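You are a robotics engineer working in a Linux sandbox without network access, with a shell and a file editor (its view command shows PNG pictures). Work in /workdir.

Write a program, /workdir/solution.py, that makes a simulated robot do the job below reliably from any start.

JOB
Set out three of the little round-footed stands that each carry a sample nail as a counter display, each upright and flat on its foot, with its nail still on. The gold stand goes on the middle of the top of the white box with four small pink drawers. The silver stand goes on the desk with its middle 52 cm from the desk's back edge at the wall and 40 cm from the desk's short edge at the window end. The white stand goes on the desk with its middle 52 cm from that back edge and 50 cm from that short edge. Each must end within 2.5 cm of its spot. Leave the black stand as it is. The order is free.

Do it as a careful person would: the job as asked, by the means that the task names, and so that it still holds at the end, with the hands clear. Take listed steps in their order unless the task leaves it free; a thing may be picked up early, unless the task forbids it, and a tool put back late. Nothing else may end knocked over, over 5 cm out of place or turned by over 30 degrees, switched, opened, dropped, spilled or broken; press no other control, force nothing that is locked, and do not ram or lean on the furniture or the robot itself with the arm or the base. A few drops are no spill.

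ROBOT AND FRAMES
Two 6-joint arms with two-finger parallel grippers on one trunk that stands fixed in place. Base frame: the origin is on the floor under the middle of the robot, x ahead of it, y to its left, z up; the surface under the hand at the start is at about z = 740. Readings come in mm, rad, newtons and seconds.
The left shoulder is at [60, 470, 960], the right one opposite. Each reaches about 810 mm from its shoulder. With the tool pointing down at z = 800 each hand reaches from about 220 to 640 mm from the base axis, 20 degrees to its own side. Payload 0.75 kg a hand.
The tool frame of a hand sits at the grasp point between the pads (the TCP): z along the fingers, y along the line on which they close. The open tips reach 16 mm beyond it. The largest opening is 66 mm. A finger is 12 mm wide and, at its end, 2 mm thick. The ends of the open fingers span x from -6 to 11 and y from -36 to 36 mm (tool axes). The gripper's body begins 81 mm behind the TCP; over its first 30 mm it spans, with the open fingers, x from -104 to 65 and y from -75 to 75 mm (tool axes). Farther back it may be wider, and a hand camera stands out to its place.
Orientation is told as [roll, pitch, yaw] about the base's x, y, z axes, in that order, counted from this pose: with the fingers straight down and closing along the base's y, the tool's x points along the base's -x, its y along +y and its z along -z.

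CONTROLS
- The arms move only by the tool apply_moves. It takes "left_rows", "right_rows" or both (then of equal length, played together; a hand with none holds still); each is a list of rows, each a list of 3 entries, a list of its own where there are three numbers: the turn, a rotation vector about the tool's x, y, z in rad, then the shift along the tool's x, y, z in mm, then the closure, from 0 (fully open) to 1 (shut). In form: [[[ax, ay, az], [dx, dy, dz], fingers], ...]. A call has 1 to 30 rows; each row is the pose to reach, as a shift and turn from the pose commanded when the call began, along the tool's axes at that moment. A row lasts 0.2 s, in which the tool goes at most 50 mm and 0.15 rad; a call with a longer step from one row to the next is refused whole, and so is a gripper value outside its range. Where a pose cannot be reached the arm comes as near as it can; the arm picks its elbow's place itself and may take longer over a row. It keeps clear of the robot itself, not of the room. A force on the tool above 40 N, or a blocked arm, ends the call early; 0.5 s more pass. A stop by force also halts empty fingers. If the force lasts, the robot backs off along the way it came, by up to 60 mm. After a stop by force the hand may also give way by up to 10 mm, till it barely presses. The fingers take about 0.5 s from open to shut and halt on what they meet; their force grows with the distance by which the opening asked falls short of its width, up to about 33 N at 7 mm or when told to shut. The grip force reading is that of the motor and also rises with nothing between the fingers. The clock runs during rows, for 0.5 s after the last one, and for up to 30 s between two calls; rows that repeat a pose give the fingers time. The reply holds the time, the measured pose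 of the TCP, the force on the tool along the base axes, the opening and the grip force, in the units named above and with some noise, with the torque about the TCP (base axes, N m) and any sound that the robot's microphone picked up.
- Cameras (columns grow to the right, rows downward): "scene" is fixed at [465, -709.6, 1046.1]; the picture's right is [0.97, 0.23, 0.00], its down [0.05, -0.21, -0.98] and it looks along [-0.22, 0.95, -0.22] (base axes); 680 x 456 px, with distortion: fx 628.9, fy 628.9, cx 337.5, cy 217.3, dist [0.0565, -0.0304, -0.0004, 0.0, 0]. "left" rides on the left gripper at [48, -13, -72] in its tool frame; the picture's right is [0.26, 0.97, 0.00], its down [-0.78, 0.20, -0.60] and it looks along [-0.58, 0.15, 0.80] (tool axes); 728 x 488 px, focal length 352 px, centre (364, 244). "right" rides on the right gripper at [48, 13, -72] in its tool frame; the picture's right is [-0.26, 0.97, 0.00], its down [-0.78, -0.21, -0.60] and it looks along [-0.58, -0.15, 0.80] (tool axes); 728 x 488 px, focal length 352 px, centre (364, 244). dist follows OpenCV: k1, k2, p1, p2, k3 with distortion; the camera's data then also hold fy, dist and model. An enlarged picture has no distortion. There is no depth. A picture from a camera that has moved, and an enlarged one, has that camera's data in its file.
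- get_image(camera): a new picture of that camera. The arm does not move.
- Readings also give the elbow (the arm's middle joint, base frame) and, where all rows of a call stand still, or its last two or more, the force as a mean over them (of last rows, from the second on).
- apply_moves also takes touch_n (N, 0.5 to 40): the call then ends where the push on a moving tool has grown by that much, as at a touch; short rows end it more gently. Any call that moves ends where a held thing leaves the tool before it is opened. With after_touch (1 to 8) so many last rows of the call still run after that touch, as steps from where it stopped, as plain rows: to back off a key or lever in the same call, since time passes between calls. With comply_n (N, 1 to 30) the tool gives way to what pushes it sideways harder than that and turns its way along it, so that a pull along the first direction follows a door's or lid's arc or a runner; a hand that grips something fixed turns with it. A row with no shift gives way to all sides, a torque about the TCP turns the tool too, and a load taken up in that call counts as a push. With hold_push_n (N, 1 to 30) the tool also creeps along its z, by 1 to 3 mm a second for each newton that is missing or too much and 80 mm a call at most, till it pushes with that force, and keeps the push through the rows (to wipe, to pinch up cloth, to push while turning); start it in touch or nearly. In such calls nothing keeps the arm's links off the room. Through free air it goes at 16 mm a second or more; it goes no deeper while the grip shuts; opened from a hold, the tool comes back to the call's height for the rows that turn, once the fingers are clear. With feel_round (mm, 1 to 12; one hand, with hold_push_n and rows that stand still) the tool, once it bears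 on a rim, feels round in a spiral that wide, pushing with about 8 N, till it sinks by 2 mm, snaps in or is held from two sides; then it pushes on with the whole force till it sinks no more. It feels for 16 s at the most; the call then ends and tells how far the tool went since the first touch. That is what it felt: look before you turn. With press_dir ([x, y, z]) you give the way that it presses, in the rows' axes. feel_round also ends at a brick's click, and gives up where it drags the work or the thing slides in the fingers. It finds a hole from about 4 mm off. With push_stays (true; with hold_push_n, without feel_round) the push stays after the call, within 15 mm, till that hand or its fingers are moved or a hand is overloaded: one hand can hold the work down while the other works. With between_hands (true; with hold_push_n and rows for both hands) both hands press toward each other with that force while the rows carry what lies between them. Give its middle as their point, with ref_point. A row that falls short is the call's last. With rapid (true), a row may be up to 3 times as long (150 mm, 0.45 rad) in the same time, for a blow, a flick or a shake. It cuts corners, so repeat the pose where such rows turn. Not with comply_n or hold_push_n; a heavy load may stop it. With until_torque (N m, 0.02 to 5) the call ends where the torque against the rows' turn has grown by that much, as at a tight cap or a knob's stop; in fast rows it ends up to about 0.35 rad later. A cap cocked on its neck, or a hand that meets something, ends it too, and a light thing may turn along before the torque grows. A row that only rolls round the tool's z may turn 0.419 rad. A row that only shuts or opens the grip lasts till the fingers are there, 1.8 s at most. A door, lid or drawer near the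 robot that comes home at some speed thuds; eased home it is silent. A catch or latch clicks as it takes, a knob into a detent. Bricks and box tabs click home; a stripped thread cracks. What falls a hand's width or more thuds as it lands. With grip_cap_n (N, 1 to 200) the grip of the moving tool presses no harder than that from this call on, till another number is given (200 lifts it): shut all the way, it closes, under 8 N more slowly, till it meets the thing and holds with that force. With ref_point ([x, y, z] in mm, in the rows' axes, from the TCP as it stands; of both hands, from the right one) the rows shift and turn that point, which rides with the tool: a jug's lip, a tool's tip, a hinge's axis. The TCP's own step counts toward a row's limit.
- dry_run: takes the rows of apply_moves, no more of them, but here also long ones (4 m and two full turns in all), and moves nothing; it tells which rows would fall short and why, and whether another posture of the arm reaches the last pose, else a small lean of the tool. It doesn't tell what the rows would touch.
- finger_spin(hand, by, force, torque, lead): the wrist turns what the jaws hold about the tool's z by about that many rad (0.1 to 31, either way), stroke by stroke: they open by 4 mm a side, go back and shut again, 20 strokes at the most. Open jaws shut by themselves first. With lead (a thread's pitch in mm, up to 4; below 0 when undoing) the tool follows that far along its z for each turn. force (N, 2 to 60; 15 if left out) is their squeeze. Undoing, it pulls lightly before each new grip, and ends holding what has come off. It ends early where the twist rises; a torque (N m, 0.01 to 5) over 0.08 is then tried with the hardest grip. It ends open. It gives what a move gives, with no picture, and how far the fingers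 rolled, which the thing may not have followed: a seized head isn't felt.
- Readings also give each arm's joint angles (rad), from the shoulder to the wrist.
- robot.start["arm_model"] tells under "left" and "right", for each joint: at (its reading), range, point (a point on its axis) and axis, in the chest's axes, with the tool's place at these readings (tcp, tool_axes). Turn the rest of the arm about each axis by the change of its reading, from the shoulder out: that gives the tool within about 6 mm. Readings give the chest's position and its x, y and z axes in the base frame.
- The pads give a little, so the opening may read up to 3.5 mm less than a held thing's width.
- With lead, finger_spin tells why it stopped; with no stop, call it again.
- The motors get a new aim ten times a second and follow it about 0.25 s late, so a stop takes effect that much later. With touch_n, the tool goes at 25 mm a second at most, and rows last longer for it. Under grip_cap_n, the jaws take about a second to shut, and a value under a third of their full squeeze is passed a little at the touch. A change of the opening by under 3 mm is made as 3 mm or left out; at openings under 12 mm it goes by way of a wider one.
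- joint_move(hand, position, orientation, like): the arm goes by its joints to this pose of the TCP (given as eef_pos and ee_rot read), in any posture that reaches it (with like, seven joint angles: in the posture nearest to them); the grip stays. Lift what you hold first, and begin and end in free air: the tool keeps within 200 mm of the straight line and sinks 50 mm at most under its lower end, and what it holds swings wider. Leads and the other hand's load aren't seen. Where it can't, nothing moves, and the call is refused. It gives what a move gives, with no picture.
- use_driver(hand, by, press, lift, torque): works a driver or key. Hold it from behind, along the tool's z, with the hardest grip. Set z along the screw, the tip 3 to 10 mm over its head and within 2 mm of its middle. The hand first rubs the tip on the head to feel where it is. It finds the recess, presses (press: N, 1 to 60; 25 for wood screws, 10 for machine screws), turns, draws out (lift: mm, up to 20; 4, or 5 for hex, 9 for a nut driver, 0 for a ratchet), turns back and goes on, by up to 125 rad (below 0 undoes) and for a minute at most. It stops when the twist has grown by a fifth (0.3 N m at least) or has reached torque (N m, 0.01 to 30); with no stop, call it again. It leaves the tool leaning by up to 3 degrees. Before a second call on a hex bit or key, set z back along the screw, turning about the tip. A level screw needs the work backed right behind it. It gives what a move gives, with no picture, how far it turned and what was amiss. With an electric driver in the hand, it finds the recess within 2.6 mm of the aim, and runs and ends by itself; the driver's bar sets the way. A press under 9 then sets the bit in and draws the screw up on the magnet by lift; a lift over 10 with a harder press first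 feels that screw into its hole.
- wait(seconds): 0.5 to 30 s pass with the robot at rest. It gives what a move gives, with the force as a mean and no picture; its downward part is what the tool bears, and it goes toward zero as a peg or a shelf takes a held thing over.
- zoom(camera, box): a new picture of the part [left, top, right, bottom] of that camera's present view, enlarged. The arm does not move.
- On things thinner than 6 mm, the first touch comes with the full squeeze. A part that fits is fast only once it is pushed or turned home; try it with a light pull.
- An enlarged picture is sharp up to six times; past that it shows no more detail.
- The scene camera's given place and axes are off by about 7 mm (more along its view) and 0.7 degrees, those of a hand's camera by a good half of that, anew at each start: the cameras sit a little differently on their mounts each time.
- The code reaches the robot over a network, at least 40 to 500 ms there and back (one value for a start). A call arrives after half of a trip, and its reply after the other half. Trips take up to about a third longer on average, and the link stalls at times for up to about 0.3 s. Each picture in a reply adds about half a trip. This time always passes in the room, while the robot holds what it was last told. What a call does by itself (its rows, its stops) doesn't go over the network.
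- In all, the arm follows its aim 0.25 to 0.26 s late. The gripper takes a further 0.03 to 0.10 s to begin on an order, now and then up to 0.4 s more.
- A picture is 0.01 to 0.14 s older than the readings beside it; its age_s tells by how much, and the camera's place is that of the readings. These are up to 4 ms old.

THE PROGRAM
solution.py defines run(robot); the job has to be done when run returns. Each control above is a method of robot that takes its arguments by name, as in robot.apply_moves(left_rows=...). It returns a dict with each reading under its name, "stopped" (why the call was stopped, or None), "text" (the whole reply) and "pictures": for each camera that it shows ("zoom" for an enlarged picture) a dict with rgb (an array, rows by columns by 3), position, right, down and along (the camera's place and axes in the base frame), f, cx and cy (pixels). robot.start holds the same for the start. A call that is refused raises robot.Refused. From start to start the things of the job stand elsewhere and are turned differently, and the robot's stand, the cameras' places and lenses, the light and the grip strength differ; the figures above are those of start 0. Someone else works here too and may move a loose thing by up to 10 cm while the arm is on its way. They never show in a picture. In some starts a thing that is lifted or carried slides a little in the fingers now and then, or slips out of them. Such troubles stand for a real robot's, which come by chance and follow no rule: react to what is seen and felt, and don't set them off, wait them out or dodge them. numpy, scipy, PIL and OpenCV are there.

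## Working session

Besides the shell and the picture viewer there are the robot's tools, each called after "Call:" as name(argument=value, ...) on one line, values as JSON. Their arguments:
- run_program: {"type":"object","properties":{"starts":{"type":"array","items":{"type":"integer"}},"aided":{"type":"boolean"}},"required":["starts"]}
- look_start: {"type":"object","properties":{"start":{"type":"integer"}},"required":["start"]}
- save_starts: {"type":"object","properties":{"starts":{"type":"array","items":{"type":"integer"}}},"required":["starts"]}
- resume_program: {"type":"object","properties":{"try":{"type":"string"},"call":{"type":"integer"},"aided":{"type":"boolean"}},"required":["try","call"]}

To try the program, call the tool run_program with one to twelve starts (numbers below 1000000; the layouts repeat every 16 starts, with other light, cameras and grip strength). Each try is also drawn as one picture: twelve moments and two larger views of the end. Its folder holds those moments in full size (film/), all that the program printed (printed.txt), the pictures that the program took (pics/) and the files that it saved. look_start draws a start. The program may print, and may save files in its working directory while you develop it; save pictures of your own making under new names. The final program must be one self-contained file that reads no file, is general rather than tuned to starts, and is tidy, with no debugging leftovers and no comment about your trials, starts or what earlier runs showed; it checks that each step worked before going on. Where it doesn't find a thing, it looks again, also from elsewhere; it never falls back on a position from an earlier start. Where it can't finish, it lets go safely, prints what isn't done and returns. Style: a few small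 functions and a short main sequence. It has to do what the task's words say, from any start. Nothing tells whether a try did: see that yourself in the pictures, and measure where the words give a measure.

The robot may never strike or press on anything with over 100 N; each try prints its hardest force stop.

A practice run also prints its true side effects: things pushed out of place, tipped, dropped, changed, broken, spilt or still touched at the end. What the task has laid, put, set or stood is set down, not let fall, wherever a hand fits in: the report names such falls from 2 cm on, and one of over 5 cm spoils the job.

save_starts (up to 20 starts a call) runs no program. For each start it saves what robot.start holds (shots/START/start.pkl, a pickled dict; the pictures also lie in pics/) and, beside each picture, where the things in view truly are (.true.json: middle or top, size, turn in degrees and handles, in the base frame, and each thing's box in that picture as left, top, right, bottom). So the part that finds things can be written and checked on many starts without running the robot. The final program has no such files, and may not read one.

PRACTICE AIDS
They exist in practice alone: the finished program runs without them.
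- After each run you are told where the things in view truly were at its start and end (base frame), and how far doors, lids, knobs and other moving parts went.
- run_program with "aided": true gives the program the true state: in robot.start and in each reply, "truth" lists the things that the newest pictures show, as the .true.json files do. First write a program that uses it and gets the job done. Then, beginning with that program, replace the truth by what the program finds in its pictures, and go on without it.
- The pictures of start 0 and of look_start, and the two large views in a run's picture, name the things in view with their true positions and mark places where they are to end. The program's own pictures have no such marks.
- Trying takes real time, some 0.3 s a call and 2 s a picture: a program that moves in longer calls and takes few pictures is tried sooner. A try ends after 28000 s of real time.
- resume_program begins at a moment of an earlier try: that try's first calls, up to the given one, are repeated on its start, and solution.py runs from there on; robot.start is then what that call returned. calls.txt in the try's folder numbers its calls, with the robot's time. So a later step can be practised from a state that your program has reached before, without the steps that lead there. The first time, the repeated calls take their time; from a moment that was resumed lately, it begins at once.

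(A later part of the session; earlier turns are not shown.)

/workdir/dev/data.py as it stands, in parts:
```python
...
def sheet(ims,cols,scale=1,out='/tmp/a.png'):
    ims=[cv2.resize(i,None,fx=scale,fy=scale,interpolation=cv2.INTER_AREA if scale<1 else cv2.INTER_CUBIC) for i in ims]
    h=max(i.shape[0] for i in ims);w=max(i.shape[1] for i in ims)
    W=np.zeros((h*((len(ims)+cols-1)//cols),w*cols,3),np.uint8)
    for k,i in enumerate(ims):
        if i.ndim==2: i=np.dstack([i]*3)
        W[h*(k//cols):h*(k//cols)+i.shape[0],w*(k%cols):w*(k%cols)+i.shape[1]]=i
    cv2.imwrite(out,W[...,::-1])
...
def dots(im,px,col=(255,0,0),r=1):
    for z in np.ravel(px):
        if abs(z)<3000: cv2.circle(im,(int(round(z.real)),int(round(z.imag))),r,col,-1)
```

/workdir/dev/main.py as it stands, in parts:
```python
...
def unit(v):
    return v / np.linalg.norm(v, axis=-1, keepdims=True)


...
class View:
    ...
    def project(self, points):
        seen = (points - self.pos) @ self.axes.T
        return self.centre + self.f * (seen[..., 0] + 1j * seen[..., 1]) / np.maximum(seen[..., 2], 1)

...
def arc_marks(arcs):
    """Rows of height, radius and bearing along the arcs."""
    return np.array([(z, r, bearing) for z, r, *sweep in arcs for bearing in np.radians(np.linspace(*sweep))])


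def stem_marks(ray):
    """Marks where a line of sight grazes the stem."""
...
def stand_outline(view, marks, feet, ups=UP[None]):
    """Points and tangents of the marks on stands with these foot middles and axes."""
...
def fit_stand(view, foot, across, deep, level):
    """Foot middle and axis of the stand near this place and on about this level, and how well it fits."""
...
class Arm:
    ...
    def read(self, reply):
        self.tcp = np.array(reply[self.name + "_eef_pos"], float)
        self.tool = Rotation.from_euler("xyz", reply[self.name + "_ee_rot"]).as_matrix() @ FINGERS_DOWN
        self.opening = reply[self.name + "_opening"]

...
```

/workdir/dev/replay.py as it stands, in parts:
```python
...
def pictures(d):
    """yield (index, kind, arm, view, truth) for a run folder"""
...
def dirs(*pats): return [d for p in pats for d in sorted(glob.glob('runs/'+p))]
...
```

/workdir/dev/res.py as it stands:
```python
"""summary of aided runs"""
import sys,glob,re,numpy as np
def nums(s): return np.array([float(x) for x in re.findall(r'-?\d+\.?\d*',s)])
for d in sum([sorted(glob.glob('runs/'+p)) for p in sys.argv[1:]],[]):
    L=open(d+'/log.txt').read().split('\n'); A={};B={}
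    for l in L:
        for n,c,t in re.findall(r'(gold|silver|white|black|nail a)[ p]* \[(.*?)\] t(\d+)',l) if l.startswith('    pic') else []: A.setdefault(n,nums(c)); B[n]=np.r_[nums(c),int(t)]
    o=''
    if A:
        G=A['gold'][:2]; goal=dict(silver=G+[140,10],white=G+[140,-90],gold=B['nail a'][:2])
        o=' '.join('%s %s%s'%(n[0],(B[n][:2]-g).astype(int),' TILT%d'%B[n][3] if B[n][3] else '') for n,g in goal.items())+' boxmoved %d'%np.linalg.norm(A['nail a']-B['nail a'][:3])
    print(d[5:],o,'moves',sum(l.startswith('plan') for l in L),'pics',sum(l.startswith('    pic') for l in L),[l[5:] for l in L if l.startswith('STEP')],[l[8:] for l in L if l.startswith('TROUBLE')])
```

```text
truly, at the end (base frame, mm): gold practice stand middle [396.0, 278.0, 852.0], turned -95.0 degrees; nail art organiser middle [398.0, 283.0, 785.0], turned 0.0 degrees; silver practice stand middle [427.0, 103.0, 761.0], turned -90.0 degrees; manicure desk top [555.0, -450.0, 740.0], turned -90.0 degrees; white practice stand middle [432.0, 3.0, 761.0], turned -94.0 degrees; case catch middle [399.0, 383.0, 842.0], turned to 0.0 degrees (shut 0.0, open 90.0); natural practice nail middle [396.0, 278.0, 873.0], turned -95.0 degrees; tips drawer middle [357.0, 280.0, 800.0], slid to 0.0 (shut 0.0, open 75.0); case lid middle [488.0, 425.0, 832.0], turned to -0.0 degrees (shut 0.0, open 100.0); used practice nail middle [310.0, -230.0, 782.0], turned -90.0 degrees; tools drawer middle [357.0, 280.0, 757.0], slid to 0.0 (shut 0.0, open 75.0); tape drawer middle [439.0, 280.0, 800.0], slid to 0.0 (shut 0.0, open 75.0); black practice stand middle [310.0, -230.0, 761.0], turned -90.0 degrees; travel case middle [484.0, 425.0, 788.0], turned -90.0 degrees; spare drawer middle [439.0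, 280.0, 757.0], slid to 0.0 (shut 0.0, open 75.0); thirty second key middle [570.0, 293.0, 848.0], slid to -0.0 (shut 0.0, open 2.0)
truly, parts that move: tips drawer slides from 0 (shut) to 75 (open) mm: 0 at the start, 0 to 0 on the way, 0 at the end; tape drawer slides from 0 (shut) to 75 (open) mm: 0 at the start, 0 to 0 on the way, 0 at the end; case catch turns from 0 (shut) to 90 (open) degrees: 0 at the start, 0 to 0 on the way, 0 at the end; sixty second key slides from 0 (shut) to 2 (open) mm: -0 at the start, -0 to -0 on the way, -0 at the end; tools drawer slides from 0 (shut) to 75 (open) mm: 0 at the start, 0 to 0 on the way, 0 at the end; thirty second key slides from 0 (shut) to 2 (open) mm: -0 at the start, -0 to -0 on the way, -0 at the end; spare drawer slides from 0 (shut) to 75 (open) mm: 0 at the start, 0 to 0 on the way, 0 at the end; case lid turns from 0 (shut) to 100 (open) degrees: -0 at the start, -0 to -0 on the way, -0 at the end

start 131: the program ran to its end; ended at 234 s after 184 calls; force stops 0; side effects: none; picture: runs/008_start131/film.png
truly, at the start (base frame, mm): gold practice stand middle [290.0, 40.0, 761.0], turned -90.0 degrees; nail art organiser middle [379.0, 168.0, 785.0], turned -159.0 degrees; silver practice stand middle [290.0, -60.0, 761.0], turned -90.0 degrees; white practice stand middle [310.0, -170.0, 761.0], turned -90.0 degrees; rough-edged practice nail middle [310.0, -170.0, 782.0], turned -90.0 degrees; used practice nail middle [310.0, -280.0, 782.0], turned -90.0 degrees; dispenser lid middle [564.0, -170.0, 838.0], turned to 0.0 degrees (shut 0.0, open 125.0); natural practice nail middle [290.0, -60.0, 782.0], turned -90.0 degrees; pad dish middle [452.0, -200.0, 748.0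], turned -90.0 degrees; cotton pad middle [452.0, -200.0, 745.0], its own corners [[418.0, -181.0, 745.0], [427.0, -230.0, 745.0], [486.0, -220.0, 745.0], [477.0, -170.0, 745.0]], 100% lying open; dispenser pump head middle [565.0, -170.0, 786.0], turned -90.0 degrees; black practice stand middle [310.0, -280.0, 761.0], turned -90.0 degrees; remover dispenser middle [565.0, -170.0, 782.0], turned -90.0 degrees; pink gel polish brush cap middle [560.0, -80.0, 778.0], turned -107.0 degrees; tape drawer middle [339.0, 156.0, 800.0], slid to 0.0 (shut 0.0, open 75.0); cotton pad middle [450.0, -320.0, 741.0], its own corners [[413.0, -307.0, 741.0], [430.0, -354.0, 741.0], [487.0, -333.0, 741.0], [470.0, -286.0, 741.0]], 100% lying open
truly, at the end (base frame, mm): gold practice stand middle [376.0, 164.0, 852.0], turned -90.0 degrees; nail art organiser middle [379.0, 168.0, 785.0], turned -159.0 degrees; silver practice stand middle [428.0, 45.0, 761.0], turned -58.0 degrees; manicure desk top [555.0, -500.0, 740.0], turned -90.0 degrees; white practice stand middle [424.0, -48.0, 761.0], turned -87.0 degrees; case catch middle [399.0, 333.0, 842.0], turned to 0.0 degrees (shut 0.0, open 90.0); used practice nail middle [310.0, -280.0, 782.0], turned -90.0 degrees; natural practice nail middle [376.0, 164.0, 873.0], turned -90.0 degrees; case lid middle [488.0, 375.0, 832.0], turned to -0.0 degrees (shut 0.0, open 100.0); black practice stand middle [310.0, -280.0, 761.0], turned -90.0 degrees; tape drawer middle [339.0, 156.0, 800.0], slid to 0.0 (shut 0.0, open 75.0); travel case middle [484.0, 375.0, 788.0], turned -90.0 degrees; tips drawer middle [416.0, 186.0, 800.0], slid to 0.0 (shut 0.0, open 75.0); cotton pad middle [450.0, -320.0, 741.0], its own corners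 [[413.0, -307.0, 741.0], [430.0, -354.0, 741.0], [487.0, -333.0, 741.0], [470.0, -286.0, 741.0]], 100% lying open; tools drawer middle [416.0, 186.0, 757.0], slid to 0.0 (shut 0.0, open 75.0); thirty second key middle [570.0, 243.0, 848.0], slid to -0.0 (shut 0.0, open 2.0)
truly, parts that move: dispenser lid turns from 0 (shut) to 125 (open) degrees: 0 at the start, 0 to 0 on the way, 0 at the end; tape drawer slides from 0 (shut) to 75 (open) mm: 0 at the start, 0 to 0 on the way, 0 at the end; case catch turns from 0 (shut) to 90 (open) degrees: 0 at the start, 0 to 0 on the way, 0 at the end; sixty second key slides from 0 (shut) to 2 (open) mm: -0 at the start, -0 to -0 on the way, -0 at the end; thirty second key slides from 0 (shut) to 2 (open) mm: -0 at the start, -0 to -0 on the way, -0 at the end; tips drawer slides from 0 (shut) to 75 (open) mm: 0 at the start, 0 to 0 on the way, 0 at the end; spare drawer slides from 0 (shut) to 75 (open) mm: 0 at the start, 0 to 0 on the way, 0 at the end; tools drawer slides from 0 (shut) to 75 (open) mm: 0 at the start, 0 to 0 on the way, 0 at the end

start 133: the program ran to its end; ended at 219 s after 178 calls; force stops 0; side effects: none; picture: runs/008_start133/film.png
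truly, at the start (base frame, mm): gold practice stand middle [290.0, 90.0, 761.0], turned -90.0 degrees; nail art organiser middle [391.0, 246.0, 785.0], turned 51.0 degrees; silver practice stand middle [290.0, -10.0, 761.0], turned -90.0 degrees; white practice stand middle [310.0, -120.0, 761.0], turned -90.0 degrees; natural practice nail middle [290.0, -10.0, 782.0], turned -90.0 degrees; rough-edged practice nail middle [310.0, -120.0, 782.0], turned -90.0 degrees; tips drawer middle [368.0, 212.0, 800.0], slid to 0.0 (shut 0.0, open 75.0); case catch middle [399.0, 383.0, 842.0], turned to 0.0 degrees (shut 0.0, open 90.0); tape drawer middle [419.0, 276.0, 800.0], slid to 0.0 (shut 0.0, open 75.0); natural practice nail middle [290.0, 90.0, 782.0], turned -90.0 degrees; tools drawer middle [368.0, 212.0, 757.0], slid to 0.0 (shut 0.0, open 75.0); used practice nail middle [310.0, -230.0, 782.0], turned -90.0 degrees; sixty second key middle [570.0, 207.0, 848.0], slid to -0.0 (shut 0.0, open 2.0); thirty second key middle [570.0, 293.0, 848.0], slid to -0.0 (shut 0.0, open 2.0); case lid middle [488.0, 425.0, 832.0], turned to -0.0 degrees (shut 0.0, open 100.0); black practice stand middle [310.0, -230.0, 761.0], turned -90.0 degrees
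truly, at the end (base frame, mm): gold practice stand middle [396.0, 244.0, 852.0], turned -91.0 degrees; nail art organiser middle [391.0, 246.0, 785.0], turned 51.0 degrees; silver practice stand middle [428.0, 98.0, 761.0], turned -35.0 degrees; manicure desk top [555.0, -450.0, 740.0], turned -90.0 degrees; white practice stand middle [429.0, 0.0, 761.0], turned -88.0 degrees; case catch middle [399.0, 383.0, 842.0], turned to 0.0 degrees (shut 0.0, open 90.0); natural practice nail middle [396.0, 244.0, 873.0], turned -91.0 degrees; tape drawer middle [419.0, 276.0, 800.0], slid to 0.0 (shut 0.0, open 75.0); used practice nail middle [310.0, -230.0, 782.0], turned -90.0 degrees; case lid middle [488.0, 425.0, 832.0], turned to -0.0 degrees (shut 0.0, open 100.0); tips drawer middle [368.0, 212.0, 800.0], slid to 0.0 (shut 0.0, open 75.0); black practice stand middle [310.0, -230.0, 761.0], turned -90.0 degrees; tools drawer middle [368.0, 212.0, 757.0], slid to 0.0 (shut 0.0, open 75.0); travel case middle [483.0, 425.0, 788.0], turned -90.0 degrees; cotton pad middle [450.0, -270.0, 741.0], its own corners [[413.0, -257.0, 741.0], [430.0, -304.0, 741.0], [487.0, -283.0, 741.0], [470.0, -236.0, 741.0]], 100% lying open; sixty second key middle [570.0, 207.0, 848.0], slid to -0.0 (shut 0.0, open 2.0)
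truly, parts that move: tips drawer slides from 0 (shut) to 75 (open) mm: 0 at the start, 0 to 0 on the way, 0 at the end; case catch turns from 0 (shut) to 90 (open) degrees: 0 at the start, 0 to 0 on the way, 0 at the end; tape drawer slides from 0 (shut) to 75 (open) mm: 0 at the start, 0 to 0 on the way, 0 at the end; tools drawer slides from 0 (shut) to 75 (open) mm: 0 at the start, 0 to 0 on the way, 0 at the end; sixty second key slides from 0 (shut) to 2 (open) mm: -0 at the start, -0 to -0 on the way, -0 at the end; thirty second key slides from 0 (shut) to 2 (open) mm: -0 at the start, -0 to -0 on the way, -0 at the end; case lid turns from 0 (shut) to 100 (open) degrees: -0 at the start, -0 to -0 on the way, -0 at the end; dispenser lid turns from 0 (shut) to 125 (open) degrees: 0 at the start, 0 to 0 on the way, 0 at the end
```

```bash
cd /workdir && python3 dev/res.py '008*'; grep -n -e ^servo -e ^plan -e ^hold -e ^touch -e TROUBLE -e SCENE runs/008_start106/log.txt | cut -c1-170; grep -B1 TROUBLE runs/008_start110/log.txt | cut -c1-170; grep ^plan runs/008_start110/log.txt
```

```text
008_start103 s [-4 -1] w [2 2] g [ 1 -2] boxmoved 0 moves 4 pics 70 ['False 0.07 [-1.33 -0.03  0.34]'] []
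008_start106 s [-12  -4] w [-12   0] g [-2  1] boxmoved 0 moves 5 pics 81 ['False 0.11 [ 3.05  1.20 -2.66]'] ['the silver stand is not where it was']
008_start107 s [-1 -1] w [-2  6] g [-4 -3] boxmoved 0 moves 3 pics 68 ['False 0.18 [-0.18 -0.40 -0.57]'] []
008_start108 s [-10  -7] w [-8 -7] g [-2  5] boxmoved 0 moves 3 pics 86 ['False 0.09 [-2.92  1.17 -2.80]'] []
008_start110 s [-13  -3] w [-6  1] g [-1 -1] boxmoved 0 moves 5 pics 94 ['False 0.14 [-0.90  1.08 -0.01]'] ['the silver stand is not where it was', 'the silver stand is not where it was']
008_start111 s [-4 -9] w [0 0] g [-3 -3] boxmoved 0 moves 3 pics 61 ['False 0.11 [-0.61 -0.46 -0.70]'] []
008_start112 s [-12  -4] w [-2 -5] g [-1 -1] boxmoved 0 moves 3 pics 62 ['False 0.10 [-1.61  1.33 -3.25]'] []
008_start114 s [-3  2] w [4 1] g [-3 -1] boxmoved 0 moves 3 pics 60 ['False 0.09 [-1.08 -0.43 -0.49]'] []
008_start130 s [-3  3] w [2 3] g [-2 -5] boxmoved 0 moves 3 pics 61 ['False 0.07 [-0.34  0.05 -0.69]'] []
008_start131 s [-2 -5] w [-6  2] g [-3 -4] boxmoved 0 moves 3 pics 59 ['False 0.09 [-0.86 -0.38 -0.74]'] []
008_start133 s [-2 -2] w [-1  0] g [ 5 -2] boxmoved 0 moves 3 pics 63 ['False 0.08 [-0.91  1.31 -0.03]'] []
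008_start97 s [-4  2] w [-5  4] g [-3 -1] boxmoved 0 moves 3 pics 54 ['False 0.11 [-0.96  0.23 -2.04]'] []
48:SCENE [1045.0  451.0  740.0] [507.6 182.2 831.0   1.6] white [ 418. -170.  740.] gold [397.  41. 740.] silver [397. -60. 740.] black [ 418. -280.  740.] ['silver', 'wh
49:plan silver 31.6 right [  0.0 -40.0   4.6] [ -0.0 -40.0  60.0]
55:servo 100.0 [369.4 -59.9 739.1] [ 0.57 -1.25] 0.31 silver [-0.32 -0.06  3.10 -0.18] miss [ 0.9  0.9 82.1]
59:servo 45.0 [372.5 -62.1 737.0] [ 0.94 -0.98] 0.30 silver [-0.26 -0.06  3.73 -0.15] miss [-10.1  -2.1  47.7]
65:TROUBLE the silver stand is not where it was
91:SCENE [1044.9  451.2  740.0] [507.2 182.6 831.0   1.7] gold [396.  41. 740.] black [ 418. -280.  740.] white [ 417. -170.  740.] silver [397. -59. 740.] ['silver', 'wh
92:plan white 2.36 right [  0.0 -24.0   6.4] [ -0.0 -24.0  10.0]
98:servo 100.0 [ 404.2 -162.0  738.6] [-1.7 -4.7] 0.55 white [ 0.20 -0.14  0.18  0.23] miss [-8.7  5.8 94.0]
103:servo 45.0 [ 403.8 -165.2  738.8] [-0.8 -4.3] 0.54 white [-0.03 -0.06  0.17  0.18] miss [-7.5 -3.7 44.1]
107:servo 12.0 [ 404.5 -166.5  740.2] [-0.3 -4.5] 0.55 white [ 0.11 -0.16  0.29  0.42] miss [-4.2 -2.0 10.6]
112:servo 0.00 [ 404.7 -166.2  740.2] [-0.3 -4.8] 0.51 white [ 0.24 -0.14  0.34  0.29] miss [ 0.36 -0.55 -0.59]
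115:hold [-11.3   1.4   0.2] 762.0 [529.9 -48.8 740.0]
130:touch [0.89 1.17 0.40]
177:SCENE [1044.6  451.2  740.0] [507.0 182.5 831.0   1.6] black [ 417. -280.  740.] gold [396.  41. 740.] silver [396. -59. 740.] white [525. -48. 740.] ['silver', 'gold
178:plan gold 7.8 left [  0.0 -20.0   0.9] [  0.0 -20.0   0.0]
183:servo 100.0 [401.9  41.5 739.0] [-1.97 -3.48] 0.58 gold [-0.61  0.88  1.19  0.27] miss [-22.1  -2.9 100.8]
187:servo 45.0 [397.8  40.8 739.1] [-2.48 -3.83] 0.64 gold [-0.64  0.87  2.06  0.26] miss [-4.8 -1.2 40.6]
191:servo 12.0 [396.6  39.9 740.3] [-2.74 -2.79] 0.61 gold [-0.80  0.86  1.36 -0.09] miss [-0.6  0.0 10.9]
200:servo 0.00 [393.8  42.0 740.9] [-2.26 -2.99] 0.63 gold [-1.17  0.59  1.06  0.05] miss [ 1.54  2.81 -2.11]
204:servo 0.00 [394.3  41.8 740.5] [-2.30 -2.76] 0.64 gold [-1.30  0.70  1.05 -0.33] miss [-1.03  0.53  0.82]
207:hold [-4.8 -2.2  3.4] 853.0 [507.0 182.5 831.0]
229:touch [ 1.43 -0.66 -2.80]
275:SCENE [1045.7  451.3  740.0] [508.2 182.6 831.0   1.6] gold [508. 184. 831.] black [ 418. -280.  740.] silver [397. -59. 740.] white [524. -49. 740.] ['silver']
276:plan silver 43.5 right [  0.0 -40.0   3.9] [ -0.0 -40.0  40.0]
282:servo 100.0 [368.8 -59.8 738.5] [ 2.89 -0.90] 0.32 silver [-0.37 -0.05  2.52 -0.18] miss [ 2.5 -0.0 83.5]
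286:servo 45.0 [372.3 -60.4 735.1] [ 5.8 -4.5] 0.32 silver [-0.36 -0.07  3.52 -0.15] miss [-11.2  -3.6  50.1]
289:servo 12.0 [380.9 -59.4 736.3] [ 1.95 -3.84] 0.40 silver [-0.25 -0.06  3.95 -0.05] miss [-8.3  0.3 16.1]
293:servo 0.00 [382.3 -58.4 735.4] [ 2.6 -5.1] 0.38 silver [-0.94 -0.11  3.75  0.04] miss [-0.59  0.41  1.71]
296:hold [-14.8  -2.1  -3.4] 762.0 [530.7  51.3 740.0]
310:touch [1.2 0.8 5.5]
358:SCENE [1043.8  451.0  740.0] [506.6 182.7 831.0   1.7] black [ 418. -280.  740.] gold [506. 184. 831.] silver [517.  42. 740.] white [524. -48. 740.] ['silver']
359:plan silver 55.9 right [  0.0 -40.0  28.5] [ -0.0 -40.0  40.0]
365:servo 100.0 [502.0  43.2 742.8] [ 1.25 -3.63] 0.31 silver [-0.20 -0.03  2.02  0.08] miss [-16.6   5.4  86.4]
368:servo 45.0 [508.3  44.5 740.8] [ 0.3 -5.7] 0.39 silver [-0.09 -0.02  3.15  0.20] miss [-13.0  -1.4  52.1]
371:servo 12.0 [510.6  43.8 742.5] [-1.4 -5.7] 0.41 silver [ 0.36 -0.08  3.31  0.60] miss [-4.6  0.7 12.1]
375:servo 0.00 [509.7  43.0 743.2] [ 0.1 -6.0] 0.43 silver [ 0.2 -0.1  5.4  0.8] miss [-0.39 -0.09 -1.92]
378:hold [-5.5 -1.2  1.4] 762.0 [528.8  51.0 740.0]
392:touch [0.38 0.81 2.60]
439:SCENE [1045.2  451.5  740.0] [508.0 182.8 831.0   1.6] black [ 418. -281.  740.] gold [508. 184. 831.] silver [525.  47. 740.] white [525. -48. 740.] []
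    pic 29 get_image gold p [390.0, -10.0, 761.0] t0 y-90.0 nail a [496.0, 151.0, 785.0] t0 y105.0 silver [390.0, -110.0, 761.0] t0 y-90.0 white  [410.0, -220.0, 761.0] t
TROUBLE the silver stand is not where it was
--
    pic 166 get_image gold p [495.0, 150.0, 852.0] t0 y-92.0 nail a [496.0, 151.0, 785.0] t0 y105.0 silver [390.0, -110.0, 761.0] t0 y-90.0 white  [524.0, -99.0, 761.0] t
TROUBLE the silver stand is not where it was
plan silver 7.8 right [ -0.0 -28.0   6.6] [  0.0 -28.0  30.0]
plan white 1.27 right [  0.0 -20.0   7.3] [ -0.0 -20.0  10.0]
plan gold 8.3 left [  0.0 -20.0   2.4] [  0.0 -20.0   0.0]
plan silver 7.9 right [  0.0 -28.0   6.4] [  0.0 -28.0  30.0]
plan silver 8.0 right [ -0.0 -28.0   6.0] [  0.0 -28.0  30.0]
```

```bash
cd /workdir && sed -n '293,322p;376,404p' runs/008_start106/log.txt | sed 's/gold p.*silver/silver/; s/ white .*//' | cut -c1-200; grep -B6 TROUBLE runs/008_start110/log.txt | grep ^servo | cut -c1-170
```

```text
servo 0.00 [382.3 -58.4 735.4] [ 2.6 -5.1] 0.38 silver [-0.94 -0.11  3.75  0.04] miss [-0.59  0.41  1.71]
      mv 163 r 225.4 [0.00 0.00 0.00] -> [382.1 -61.5 770.1] [6.0, -34.4, 0.2] F [ -6.4 -13.0   5.0] 12.2 12.3 
      mv 164 r 226.5 [0.00 0.00 0.00] -> [382.2 -61.3 770.1] [6.0, -34.4, 0.2] F [ -6.1 -10.8   5.5] 12.2 11.8 
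hold [-14.8  -2.1  -3.4] 762.0 [530.7  51.3 740.0]
      mv 165 r 227.8 [-12.4   1.9 -18.1] -> [379.9 -65.5 771.9] [4.0, -33.4, 1.3] F [  4.9   8.3 -11.5] 12.2 11.4 
      mv 166 r 229.2 [-13.1   5.2 -15.2] -> [382.9 -60.1 792.8] [6.0, -34.3, 0.2] F [ 6.1 11.2 -9.6] 12.2 11.3 
    pic 167 get_image silver [390.0, -60.0, 785.0] t1 y-90.0
      mv 168 r 231.9 [-36.5  33.4  28.9] -> [427.7 -22.5 811.2] [7.4, -35.4, 11.3] F [-6.6 -9.6  5.0] 11.2 11.3 
      mv 169 r 233.3 [11.4 -3.0 14.5] -> [426.9 -23.6 791.6] [6.0, -34.2, 12.4] F [-6.9 -9.3  4.3] 11.2 11.2 
      mv 170 r 235.2 [-42.8  22.7  30.8] -> [470.6  13.6 793.5] [6.3, -34.3, 24.3] F [-12.5 -15.7   2.7] 11.2 11.2 
      mv 171 r 237.6 [-45.2  10.0  33.9] -> [516.7  50.2 790.2] [6.0, -34.2, 36.1] F [-16.8 -19.5   3.5] 10.9 12.6 
      mv 172 r 238.7 [ 4.6 -0.9  4.1] -> [517.1  50.4 788.4] [6.0, -34.5, 36.1] F [2.4 3.2 4.3] 10.9 12.6 
      mv 173 r 239.8 [ 5.0 -0.8  3.8] -> [516.5  49.4 782.7] [6.1, -34.6, 36.1] F [3.1 4.1 4.8] 10.9 11.9 
      mv 174 r 241.0 [ 2.40 -0.12  1.99] -> [515.6  48.5 778.7] [6.0, -34.5, 36.1] F [3.2 3.7 4.4] 10.9 12.8 
      mv 175 r 242.1 [1.36 0.00 2.72] -> [515.3  47.9 775.9] [6.0, -34.3, 36.1] F [-7.4 -7.3  5.2] 10.9 12.1 
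      mv 176 r 243.2 [0.86 0.27 3.09] -> [516.3  49.1 775.9] [6.0, -34.6, 36.1] F [-16.0 -19.6   8.0] 10.9 12.8 
      mv 177 r 244.3 [ 2.12 -0.01  2.19] -> [517.0  49.8 775.6] [6.1, -34.9, 36.0] F [-5.7 -7.6  7.5] 10.9 12.8 
touch [1.2 0.8 5.5]
      mv 178 r 245.4 [-5.0  0.8 -7.1] -> [516.8  49.7 775.7] [6.1, -34.8, 36.1] F [-5.7 -7.4  2.7] 10.9 12.4 
    pic 179 get_image silver [511.0, 44.0, 761.0] t0 y-53.0
      mv 180 r 247.1 [0.00 0.00 0.00] -> [516.0  48.8 774.8] [5.9, -34.4, 36.1] F [-2.30 -2.20  1.40] 41.9 0.00 
      mv 181 r 248.2 [0.00 0.00 0.00] -> [515.9  48.6 774.6] [5.9, -34.3, 36.1] F [-1.70 -1.70  1.70] 41.9 0.10 
      mv 182 r 250.3 [ -0.0   0.0 -60.0] -> [489.1  17.8 798.8] [5.3, -32.2, 36.5] F [17.1 18.0 -8.7] 42.6 3.80 
      mv 183 r 251.9 [-18.6   4.5 -17.6] -> [491.4  22.6 821.3] [6.0, -34.1, 35.9] F [11.0 14.4 -6.3] 42.6 3.90 
    pic 184 get_image silver [491.0, 21.0, 816.0] t2 y-52.0
      mv 185 r 254.2 [ -74.9   11.6 -110.1] -> [490.7  22.3 953.0] [6.1, -34.1, 35.8] F [-0.2  0.8 -8.6] 42.6 3.60 
      mv 186 r 258.6 [ 317.5 -166.3 -339.7] -> [ 251.2 -401.1 1048.8] [2.4, -1.8, 0.1] F [9.5 4.8 4.7] 65.6 0.00  heard: thud
      mv 187 l 261.7 [  43.2 -292.4  -93.1] -> [ 208.8  114.9 1139.5] [0.1, 3.4, -3.9] F [ -5.6  14.5 -12.6] 65.9 0.10 
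    pic 188 get_image silver [511.0, 40.0, 761.0] t0 y-53.0
corner [ 235.8 1043.8  450.3] [0.60 0.41 0.24] [ 1.99 -2.55 -1.56]
      mv 211 r 295.0 [0.00 0.00 0.00] -> [510.8  40.5 774.9] [7.2, -42.3, 23.7] F [-7.8 -9.7  4.2] 11.5 13.5 
      mv 212 r 296.1 [0.00 0.00 0.00] -> [510.8  40.5 774.9] [7.2, -42.3, 23.7] F [-7.1 -8.6  3.9] 11.5 12.7 
hold [-5.5 -1.2  1.4] 762.0 [528.8  51.0 740.0]
      mv 213 r 297.4 [-14.8   2.0 -16.1] -> [508.6  37.7 775.0] [6.2, -41.1, 24.5] F [ 12.1  17.5 -10.3] 11.5 13.8 
      mv 214 r 298.8 [-16.8   3.2 -14.2] -> [508.4  38.7 789.3] [6.5, -41.3, 24.3] F [ 7.2 11.6 -8.7] 11.5 13.5 
      mv 215 r 299.9 [-7.2  1.1 -3.7] -> [510.6  39.0 796.4] [7.2, -42.1, 23.3] F [11.7 16.4 -8.8] 11.5 13.1 
    pic 216 get_image silver [511.0, 38.0, 783.0] t1 y-54.0
      mv 217 r 301.7 [-12.0   3.5  10.7] -> [526.5  53.5 825.8] [8.0, -44.3, 34.8] F [-16.7 -18.1   3.0] 11.5 13.3 
      mv 218 r 303.2 [23.7 -3.6 16.9] -> [523.6  50.2 795.8] [7.4, -42.4, 35.2] F [-16.3 -18.2   3.4] 11.5 12.9 
      mv 219 r 304.4 [ 4.6 -0.6  3.9] -> [523.3  49.5 789.8] [7.3, -42.1, 35.2] F [-11.0 -14.2   4.6] 11.5 13.2 
      mv 220 r 305.5 [ 4.1 -0.3  4.4] -> [523.4  49.9 785.0] [7.3, -42.3, 35.2] F [ -8.7 -10.7   4.9] 11.5 13.6 
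      mv 221 r 306.6 [ 2.28 -0.26  1.96] -> [523.9  50.2 783.5] [7.4, -42.6, 35.1] F [-2.4 -3.6  5.2] 11.5 13.3 
      mv 222 r 307.7 [ 2.72 -0.17  1.57] -> [523.8  49.9 781.4] [7.4, -42.7, 35.0] F [4.8 3.8 3.6] 11.5 13.6 
      mv 223 r 308.9 [ 2.53 -0.01  1.76] -> [523.2  49.2 778.4] [7.4, -42.6, 35.1] F [ 0.1 -2.6  4.7] 11.5 13.2 
      mv 224 r 310.0 [1.87 0.14 2.39] -> [523.5  50.0 777.9] [7.4, -42.9, 35.2] F [-4.9 -6.1  6.3] 11.5 13.4 
      mv 225 r 311.1 [ 2.40 -0.27  1.84] -> [523.5  50.5 777.5] [7.4, -43.1, 35.2] F [-8.0 -9.7  8.8] 11.2 12.5 
touch [0.38 0.81 2.60]
      mv 226 r 312.2 [-5.5  0.8 -5.9] -> [523.4  50.6 777.6] [7.4, -43.1, 35.1] F [13.7 15.3  0.8] 11.2 13.4 
    pic 227 get_image silver [521.0, 50.0, 761.0] t0 y-41.0
      mv 228 r 313.9 [0.00 0.00 0.00] -> [522.1  49.0 775.2] [7.2, -42.5, 35.3] F [-1.70 -2.60  1.30] 42.2 0.00 
      mv 229 r 315.0 [0.00 0.00 0.00] -> [522.0  49.0 775.1] [7.2, -42.5, 35.3] F [-1.10 -2.70  1.10] 42.2 0.00 
      mv 230 r 317.0 [  0.0   0.0 -60.0] -> [491.3  14.9 799.5] [6.6, -40.6, 35.6] F [14.9 16.5 -7.2] 42.2 0.10 
      mv 231 r 318.4 [-16.1   3.9 -11.5] -> [493.8  19.4 818.4] [7.2, -42.7, 35.4] F [11.9 13.3 -7.6] 42.2 0.10 
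    pic 232 get_image silver [518.0, 46.0, 761.0] t0 y-42.0
      mv 233 r 320.8 [-92.6  12.6 -99.6] -> [491.4  18.0 953.3] [7.4, -42.4, 35.2] F [-1.4  0.0 -8.5] 42.2 0.00 
      mv 234 r 325.1 [ 265.1 -154.6 -382.5] -> [ 250.0 -400.6 1044.5] [2.5, -1.6, 0.1] F [10.5  3.1  3.2] 65.9 0.10 
      mv 235 l 328.2 [  42.7 -292.4  -92.9] -> [ 209.2  114.9 1138.3] [0.4, 3.6, -3.8] F [ -6.1  14.3 -11.3] 65.9 0.10 
    pic 236 get_image silver [518.0, 46.0, 761.0] t0 y-42.0
seat left [-2.78 -0.73 -2.26] 0.71
servo 100.0 [ 385.5 -105.0  744.1] [2.03 1.70] 0.27 silver [-0.6 -0.1  4.3 -0.1] miss [-21.9  15.6  95.3]
servo 100.0 [ 389.7 -106.6  738.7] [1.6 4.3] 0.26 silver [-0.63 -0.10  3.03 -0.25] miss [-22.8  13.8 101.5]
```

```bash
cd /workdir && cat > dev/t5.py <<'E'
from replay import *
ims=[]
def draw(v,foot,up):
    im=np.uint8(255*(v.rgb/255)**0.8).copy(); marks=np.vstack([M.arc_marks(M.FOOT_ARCS+M.STEM_ARCS),M.stem_marks(M.unit(v.pos-foot))])
    im=cv2.resize(im,None,fx=2,fy=2,interpolation=cv2.INTER_CUBIC); dots(im,v.project(M.stand_outline(v,marks,foot[None],up[None])[0])*2+.5+.5j); return im[:500,520:1020]
import re
for d in dirs('008_start106','008_start110'):
    L=open(d+'/log.txt').read().split('\n'); W={int(next(x for x in L[j::-1] if x.startswith('    pic')).split()[1]):l for j,l in enumerate(L) if l.startswith('servo 100') and 'silver' in l}
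    for i,n,a,v,T in pictures(d):
        if i==184 and '106' in d: ims.append(np.uint8(v.rgb)[:,120:620])
        if i in W and len(ims)<6:
            g=np.array([float(x) for x in re.findall(r'-?\d+\.?\d*',W[i])][1:4])
            best=max((M.fit_stand(v,g+[0,0,dz],30,8,g[2]+dz) for dz in(-16,-8,0,8,16)),key=lambda x:x[2]); print(g,best); ims.append(draw(v,*best[:2]))
sheet(ims,3)
E
python3 dev/t5.py
```

```text
[369.4 -59.9 739.1] (array([382.48, -58.04, 728.37]), array([-0.01, -0.07,  1.  ]), np.float64(0.4140994093781656))
[368.8 -59.8 738.5] (array([380.31, -57.89, 729.57]), array([ 0.03, -0.06,  1.  ]), np.float64(0.39528331915168075))
[502.   43.2 742.8] (array([513.96,  48.64, 736.97]), array([-0.01, -0.09,  1.  ]), np.float64(0.3217061238844945))
[ 385.5 -105.   744.1] (array([ 379.7 , -104.72,  752.95]), array([-0.05, -0.01,  1.  ]), np.float64(0.39663269175237753))
[ 389.7 -106.6  738.7] (array([ 379.67, -105.09,  753.63]), array([-0.07, -0.01,  1.  ]), np.float64(0.35788645475137787))
```

View /tmp/a.png

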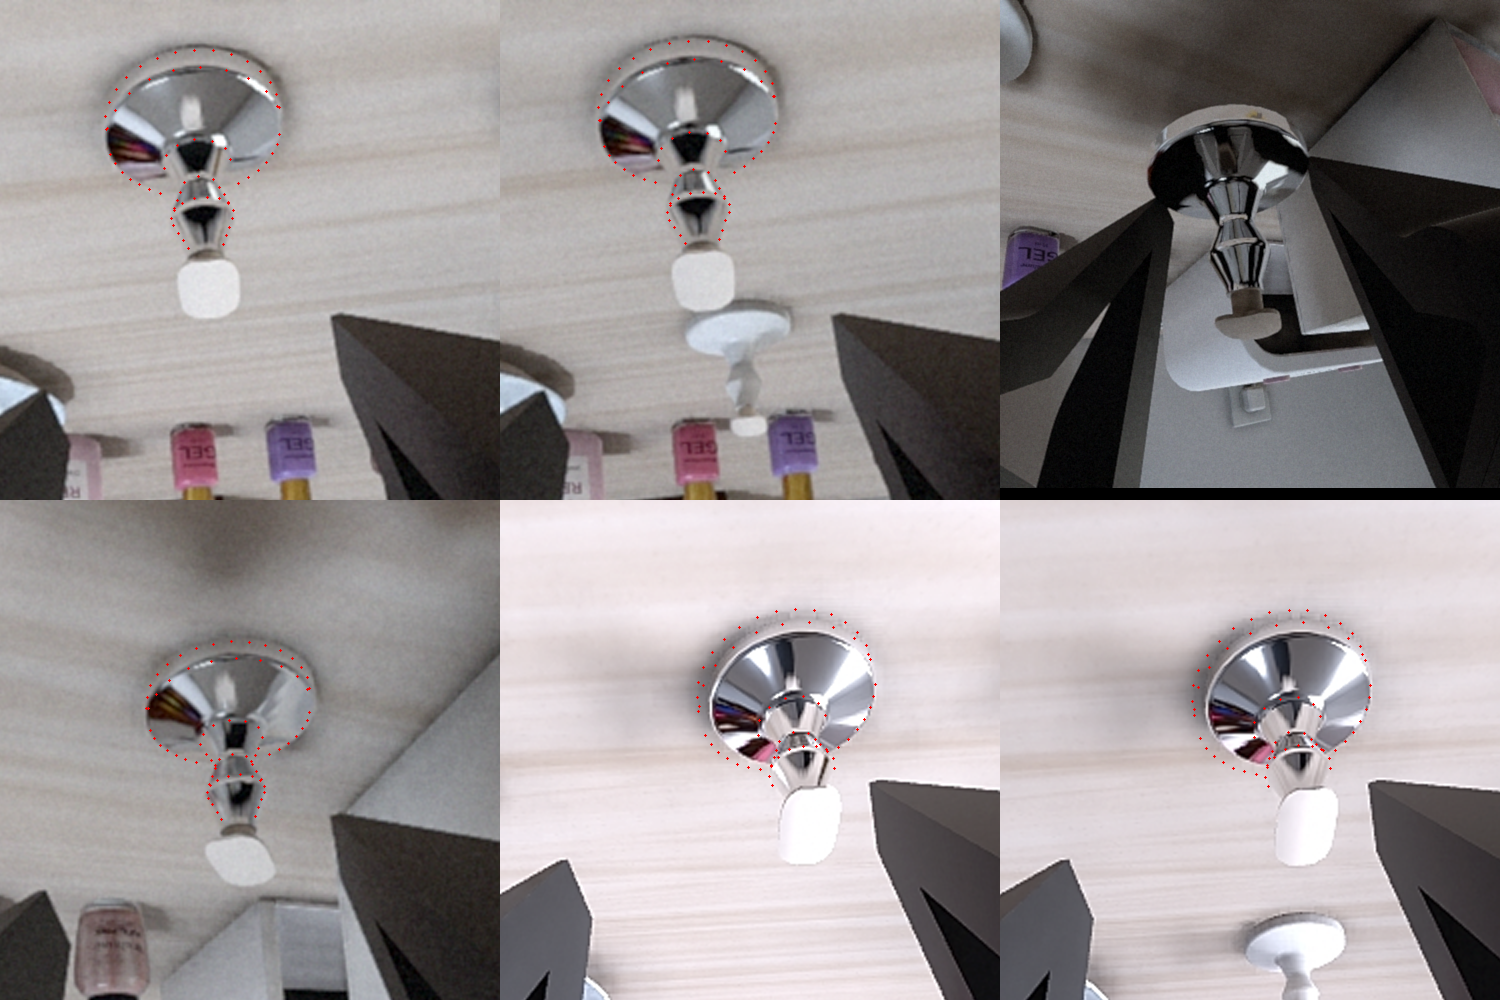

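```bash
cd /workdir && cat > dev/grips.py <<'E'
import sys,glob,re,numpy as np
def nums(s): return np.array([float(x) for x in re.findall(r'-?\d+\.?\d*',s)])
rows=[]
for d in sum([sorted(glob.glob('runs/'+p)) for p in sys.argv[1:]],[]):
    L=open(d+'/log.txt').read().split('\n')
    for j,l in enumerate(L):
        if l.startswith('plan'): name=l.split()[1]; lean=-nums(l)[2]; fits=[]
        if l.startswith('servo'): fits.append(nums(l)[6])
        if l.startswith('hold'):
            k=next((k for k in range(j,len(L)) if L[k].startswith(('touch','TROUBLE'))))
            mv=[nums(x.split('->')[1]) for x in L[j-1:k] if x.startswith('      mv')]
            z=np.array([m[2] for m in mv])-mv[0][2]; far=[np.linalg.norm(m[:2]-mv[0][:2])>12 and np.linalg.norm(m[:2]-mv[-1][:2])>6 for m in mv]
            P=[re.search(name+r'[ p]* \[(.*?)\] t(\d+)',x) for x in L[j:k+14] if x.startswith('    pic')]; P=[nums(p[0]) for p in P if p]
            Q=[re.search(name+r'[ p]* \[(.*?)\] t(\d+)',x) for x in L[k:k+14] if x.startswith('    pic')]; Q=[nums(p[0]) for p in Q if p]
            rows.append('%-6s %2d %s open %.1f>%.1f F%2.0f touch %4.1f z %s tilt %s rel %.0f fits %s'%(name,lean,d[14:],mv[0][9],mv[-1][9],mv[0][10],nums(L[k])[-1] if L[k][0]=='t' else 99,'%d..%d'%(z[far].min(),z[far].max()) if any(far) else '-',int(P[0][3]) if P else '-',np.linalg.norm(Q[0][:3]-Q[-1][:3]) if Q else 0,' '.join('%d'%(100*f) for f in fits[:4])))
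print(*sorted(rows),sep='\n')
E
python3 dev/grips.py '008*'
```

```text
gold   16 107 open 14.0>12.6 F12 touch  4.0 z 111..117 tilt 0 rel 1 fits 54 63 66 66
gold   20 103 open 12.6>12.3 F12 touch -0.5 z 113..117 tilt 0 rel 1 fits 62 66 64 66
gold   20 106 open 13.1>12.8 F14 touch -2.8 z 112..116 tilt 1 rel 1 fits 57 64 61 63
gold   20 108 open 12.9>11.1 F14 touch -2.4 z 112..117 tilt 2 rel 3 fits 51 62 65 65
gold   20 110 open 12.2>12.2 F15 touch  1.0 z 112..116 tilt 0 rel 1 fits 59 67 66 70
gold   20 111 open 12.2>12.2 F14 touch  3.4 z 112..116 tilt 0 rel 1 fits 57 65 67 67
gold   20 112 open 12.5>11.7 F12 touch -0.2 z 112..116 tilt 1 rel 1 fits 56 66 65 70
gold   20 114 open 12.3>12.0 F12 touch -0.2 z 112..117 tilt 1 rel 1 fits 60 68 67 66
gold   20 130 open 12.6>12.3 F12 touch -0.5 z 113..118 tilt 0 rel 1 fits 59 66 67 67
gold   20 131 open 12.2>12.6 F12 touch -0.9 z 113..118 tilt 0 rel 0 fits 56 64 67 66
gold   20 133 open 12.5>12.5 F16 touch -1.8 z 113..117 tilt 0 rel 0 fits 59 66 66 69
gold   20 97 open 12.7>12.4 F14 touch -0.7 z 113..117 tilt 0 rel 1 fits 60 67 67 65
silver 16 131 open 13.9>13.9 F13 touch -2.6 z 22..25 tilt 1 rel 0 fits 40 50 53 56
silver 20 107 open 12.2>12.2 F12 touch  0.2 z 19..43 tilt 0 rel 1 fits 42 44 46 47
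silver 20 114 open 13.6>12.3 F13 touch  0.6 z 22..25 tilt 1 rel 0 fits 50 51 55 54
silver 20 130 open 13.7>11.8 F15 touch  0.1 z 22..24 tilt 2 rel 0 fits 48 52 52 50
silver 20 133 open 12.9>12.5 F15 touch  1.1 z 21..32 tilt 2 rel 1 fits 47 52 54 59
silver 28 108 open 12.2>11.8 F12 touch  6.8 z 22..40 tilt 4 rel 3 fits 38 39 42 47
silver 28 110 open 12.2>11.9 F14 touch  0.9 z 21..40 tilt 1 rel 6 fits 41 45 45 49
silver 28 112 open 13.5>12.7 F15 touch  6.4 z 20..35 tilt 2 rel 1 fits 37 38 44 49
silver 32 111 open 11.2>11.2 F12 touch -0.4 z 21..38 tilt 1 rel 8 fits 34 41 37 42
silver 32 97 open 11.9>11.9 F14 touch  1.5 z 20..39 tilt 0 rel 2 fits 32 41 41 45
silver 40 103 open 12.3>12.0 F12 touch -0.2 z - tilt 1 rel 3 fits 37 39 39 46
silver 40 103 open 12.9>10.9 F11 touch -2.4 z 19..39 tilt 0 rel 8 fits 30 41 36 38
silver 40 106 open 11.5>11.2 F13 touch  2.6 z - tilt 1 rel 5 fits 31 39 41 43
silver 40 106 open 12.2>10.9 F12 touch  5.5 z 21..41 tilt 1 rel 4 fits 32 32 40 38
white  20 107 open 12.6>12.6 F16 touch  0.9 z 21..35 tilt 1 rel 0 fits 59 52 56 52
white  20 108 open 13.3>12.9 F13 touch  3.0 z 19..37 tilt 0 rel 3 fits 53 54 55 62
white  20 110 open 12.6>12.6 F14 touch  0.7 z 19..36 tilt 1 rel 1 fits 53 50 52 54
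white  20 111 open 12.9>12.6 F13 touch -1.0 z 20..38 tilt 0 rel 0 fits 54 56 49 56
white  20 112 open 12.5>12.5 F16 touch  0.3 z 16..34 tilt 1 rel 1 fits 56 51 52 56
white  20 114 open 12.7>12.6 F10 touch -0.6 z 19..38 tilt 1 rel 1 fits 56 55 55 53
white  20 130 open 12.6>13.4 F13 touch  1.7 z 21..38 tilt 1 rel 1 fits 55 60 49 56
white  20 131 open 12.9>12.6 F13 touch -0.2 z 20..34 tilt 0 rel 0 fits 55 56 59 54
white  20 133 open 12.5>12.5 F16 touch  0.3 z 20..37 tilt 0 rel 0 fits 56 56 56 59
white  20 97 open 12.7>12.4 F13 touch -0.2 z 20..35 tilt 1 rel 0 fits 55 59 56 53
white  24 103 open 12.3>12.6 F16 touch  6.6 z 20..39 tilt 1 rel 5 fits 60 60 54 56
white  24 106 open 12.2>12.2 F13 touch  0.4 z 21..37 tilt 1 rel 1 fits 55 54 55 51
```

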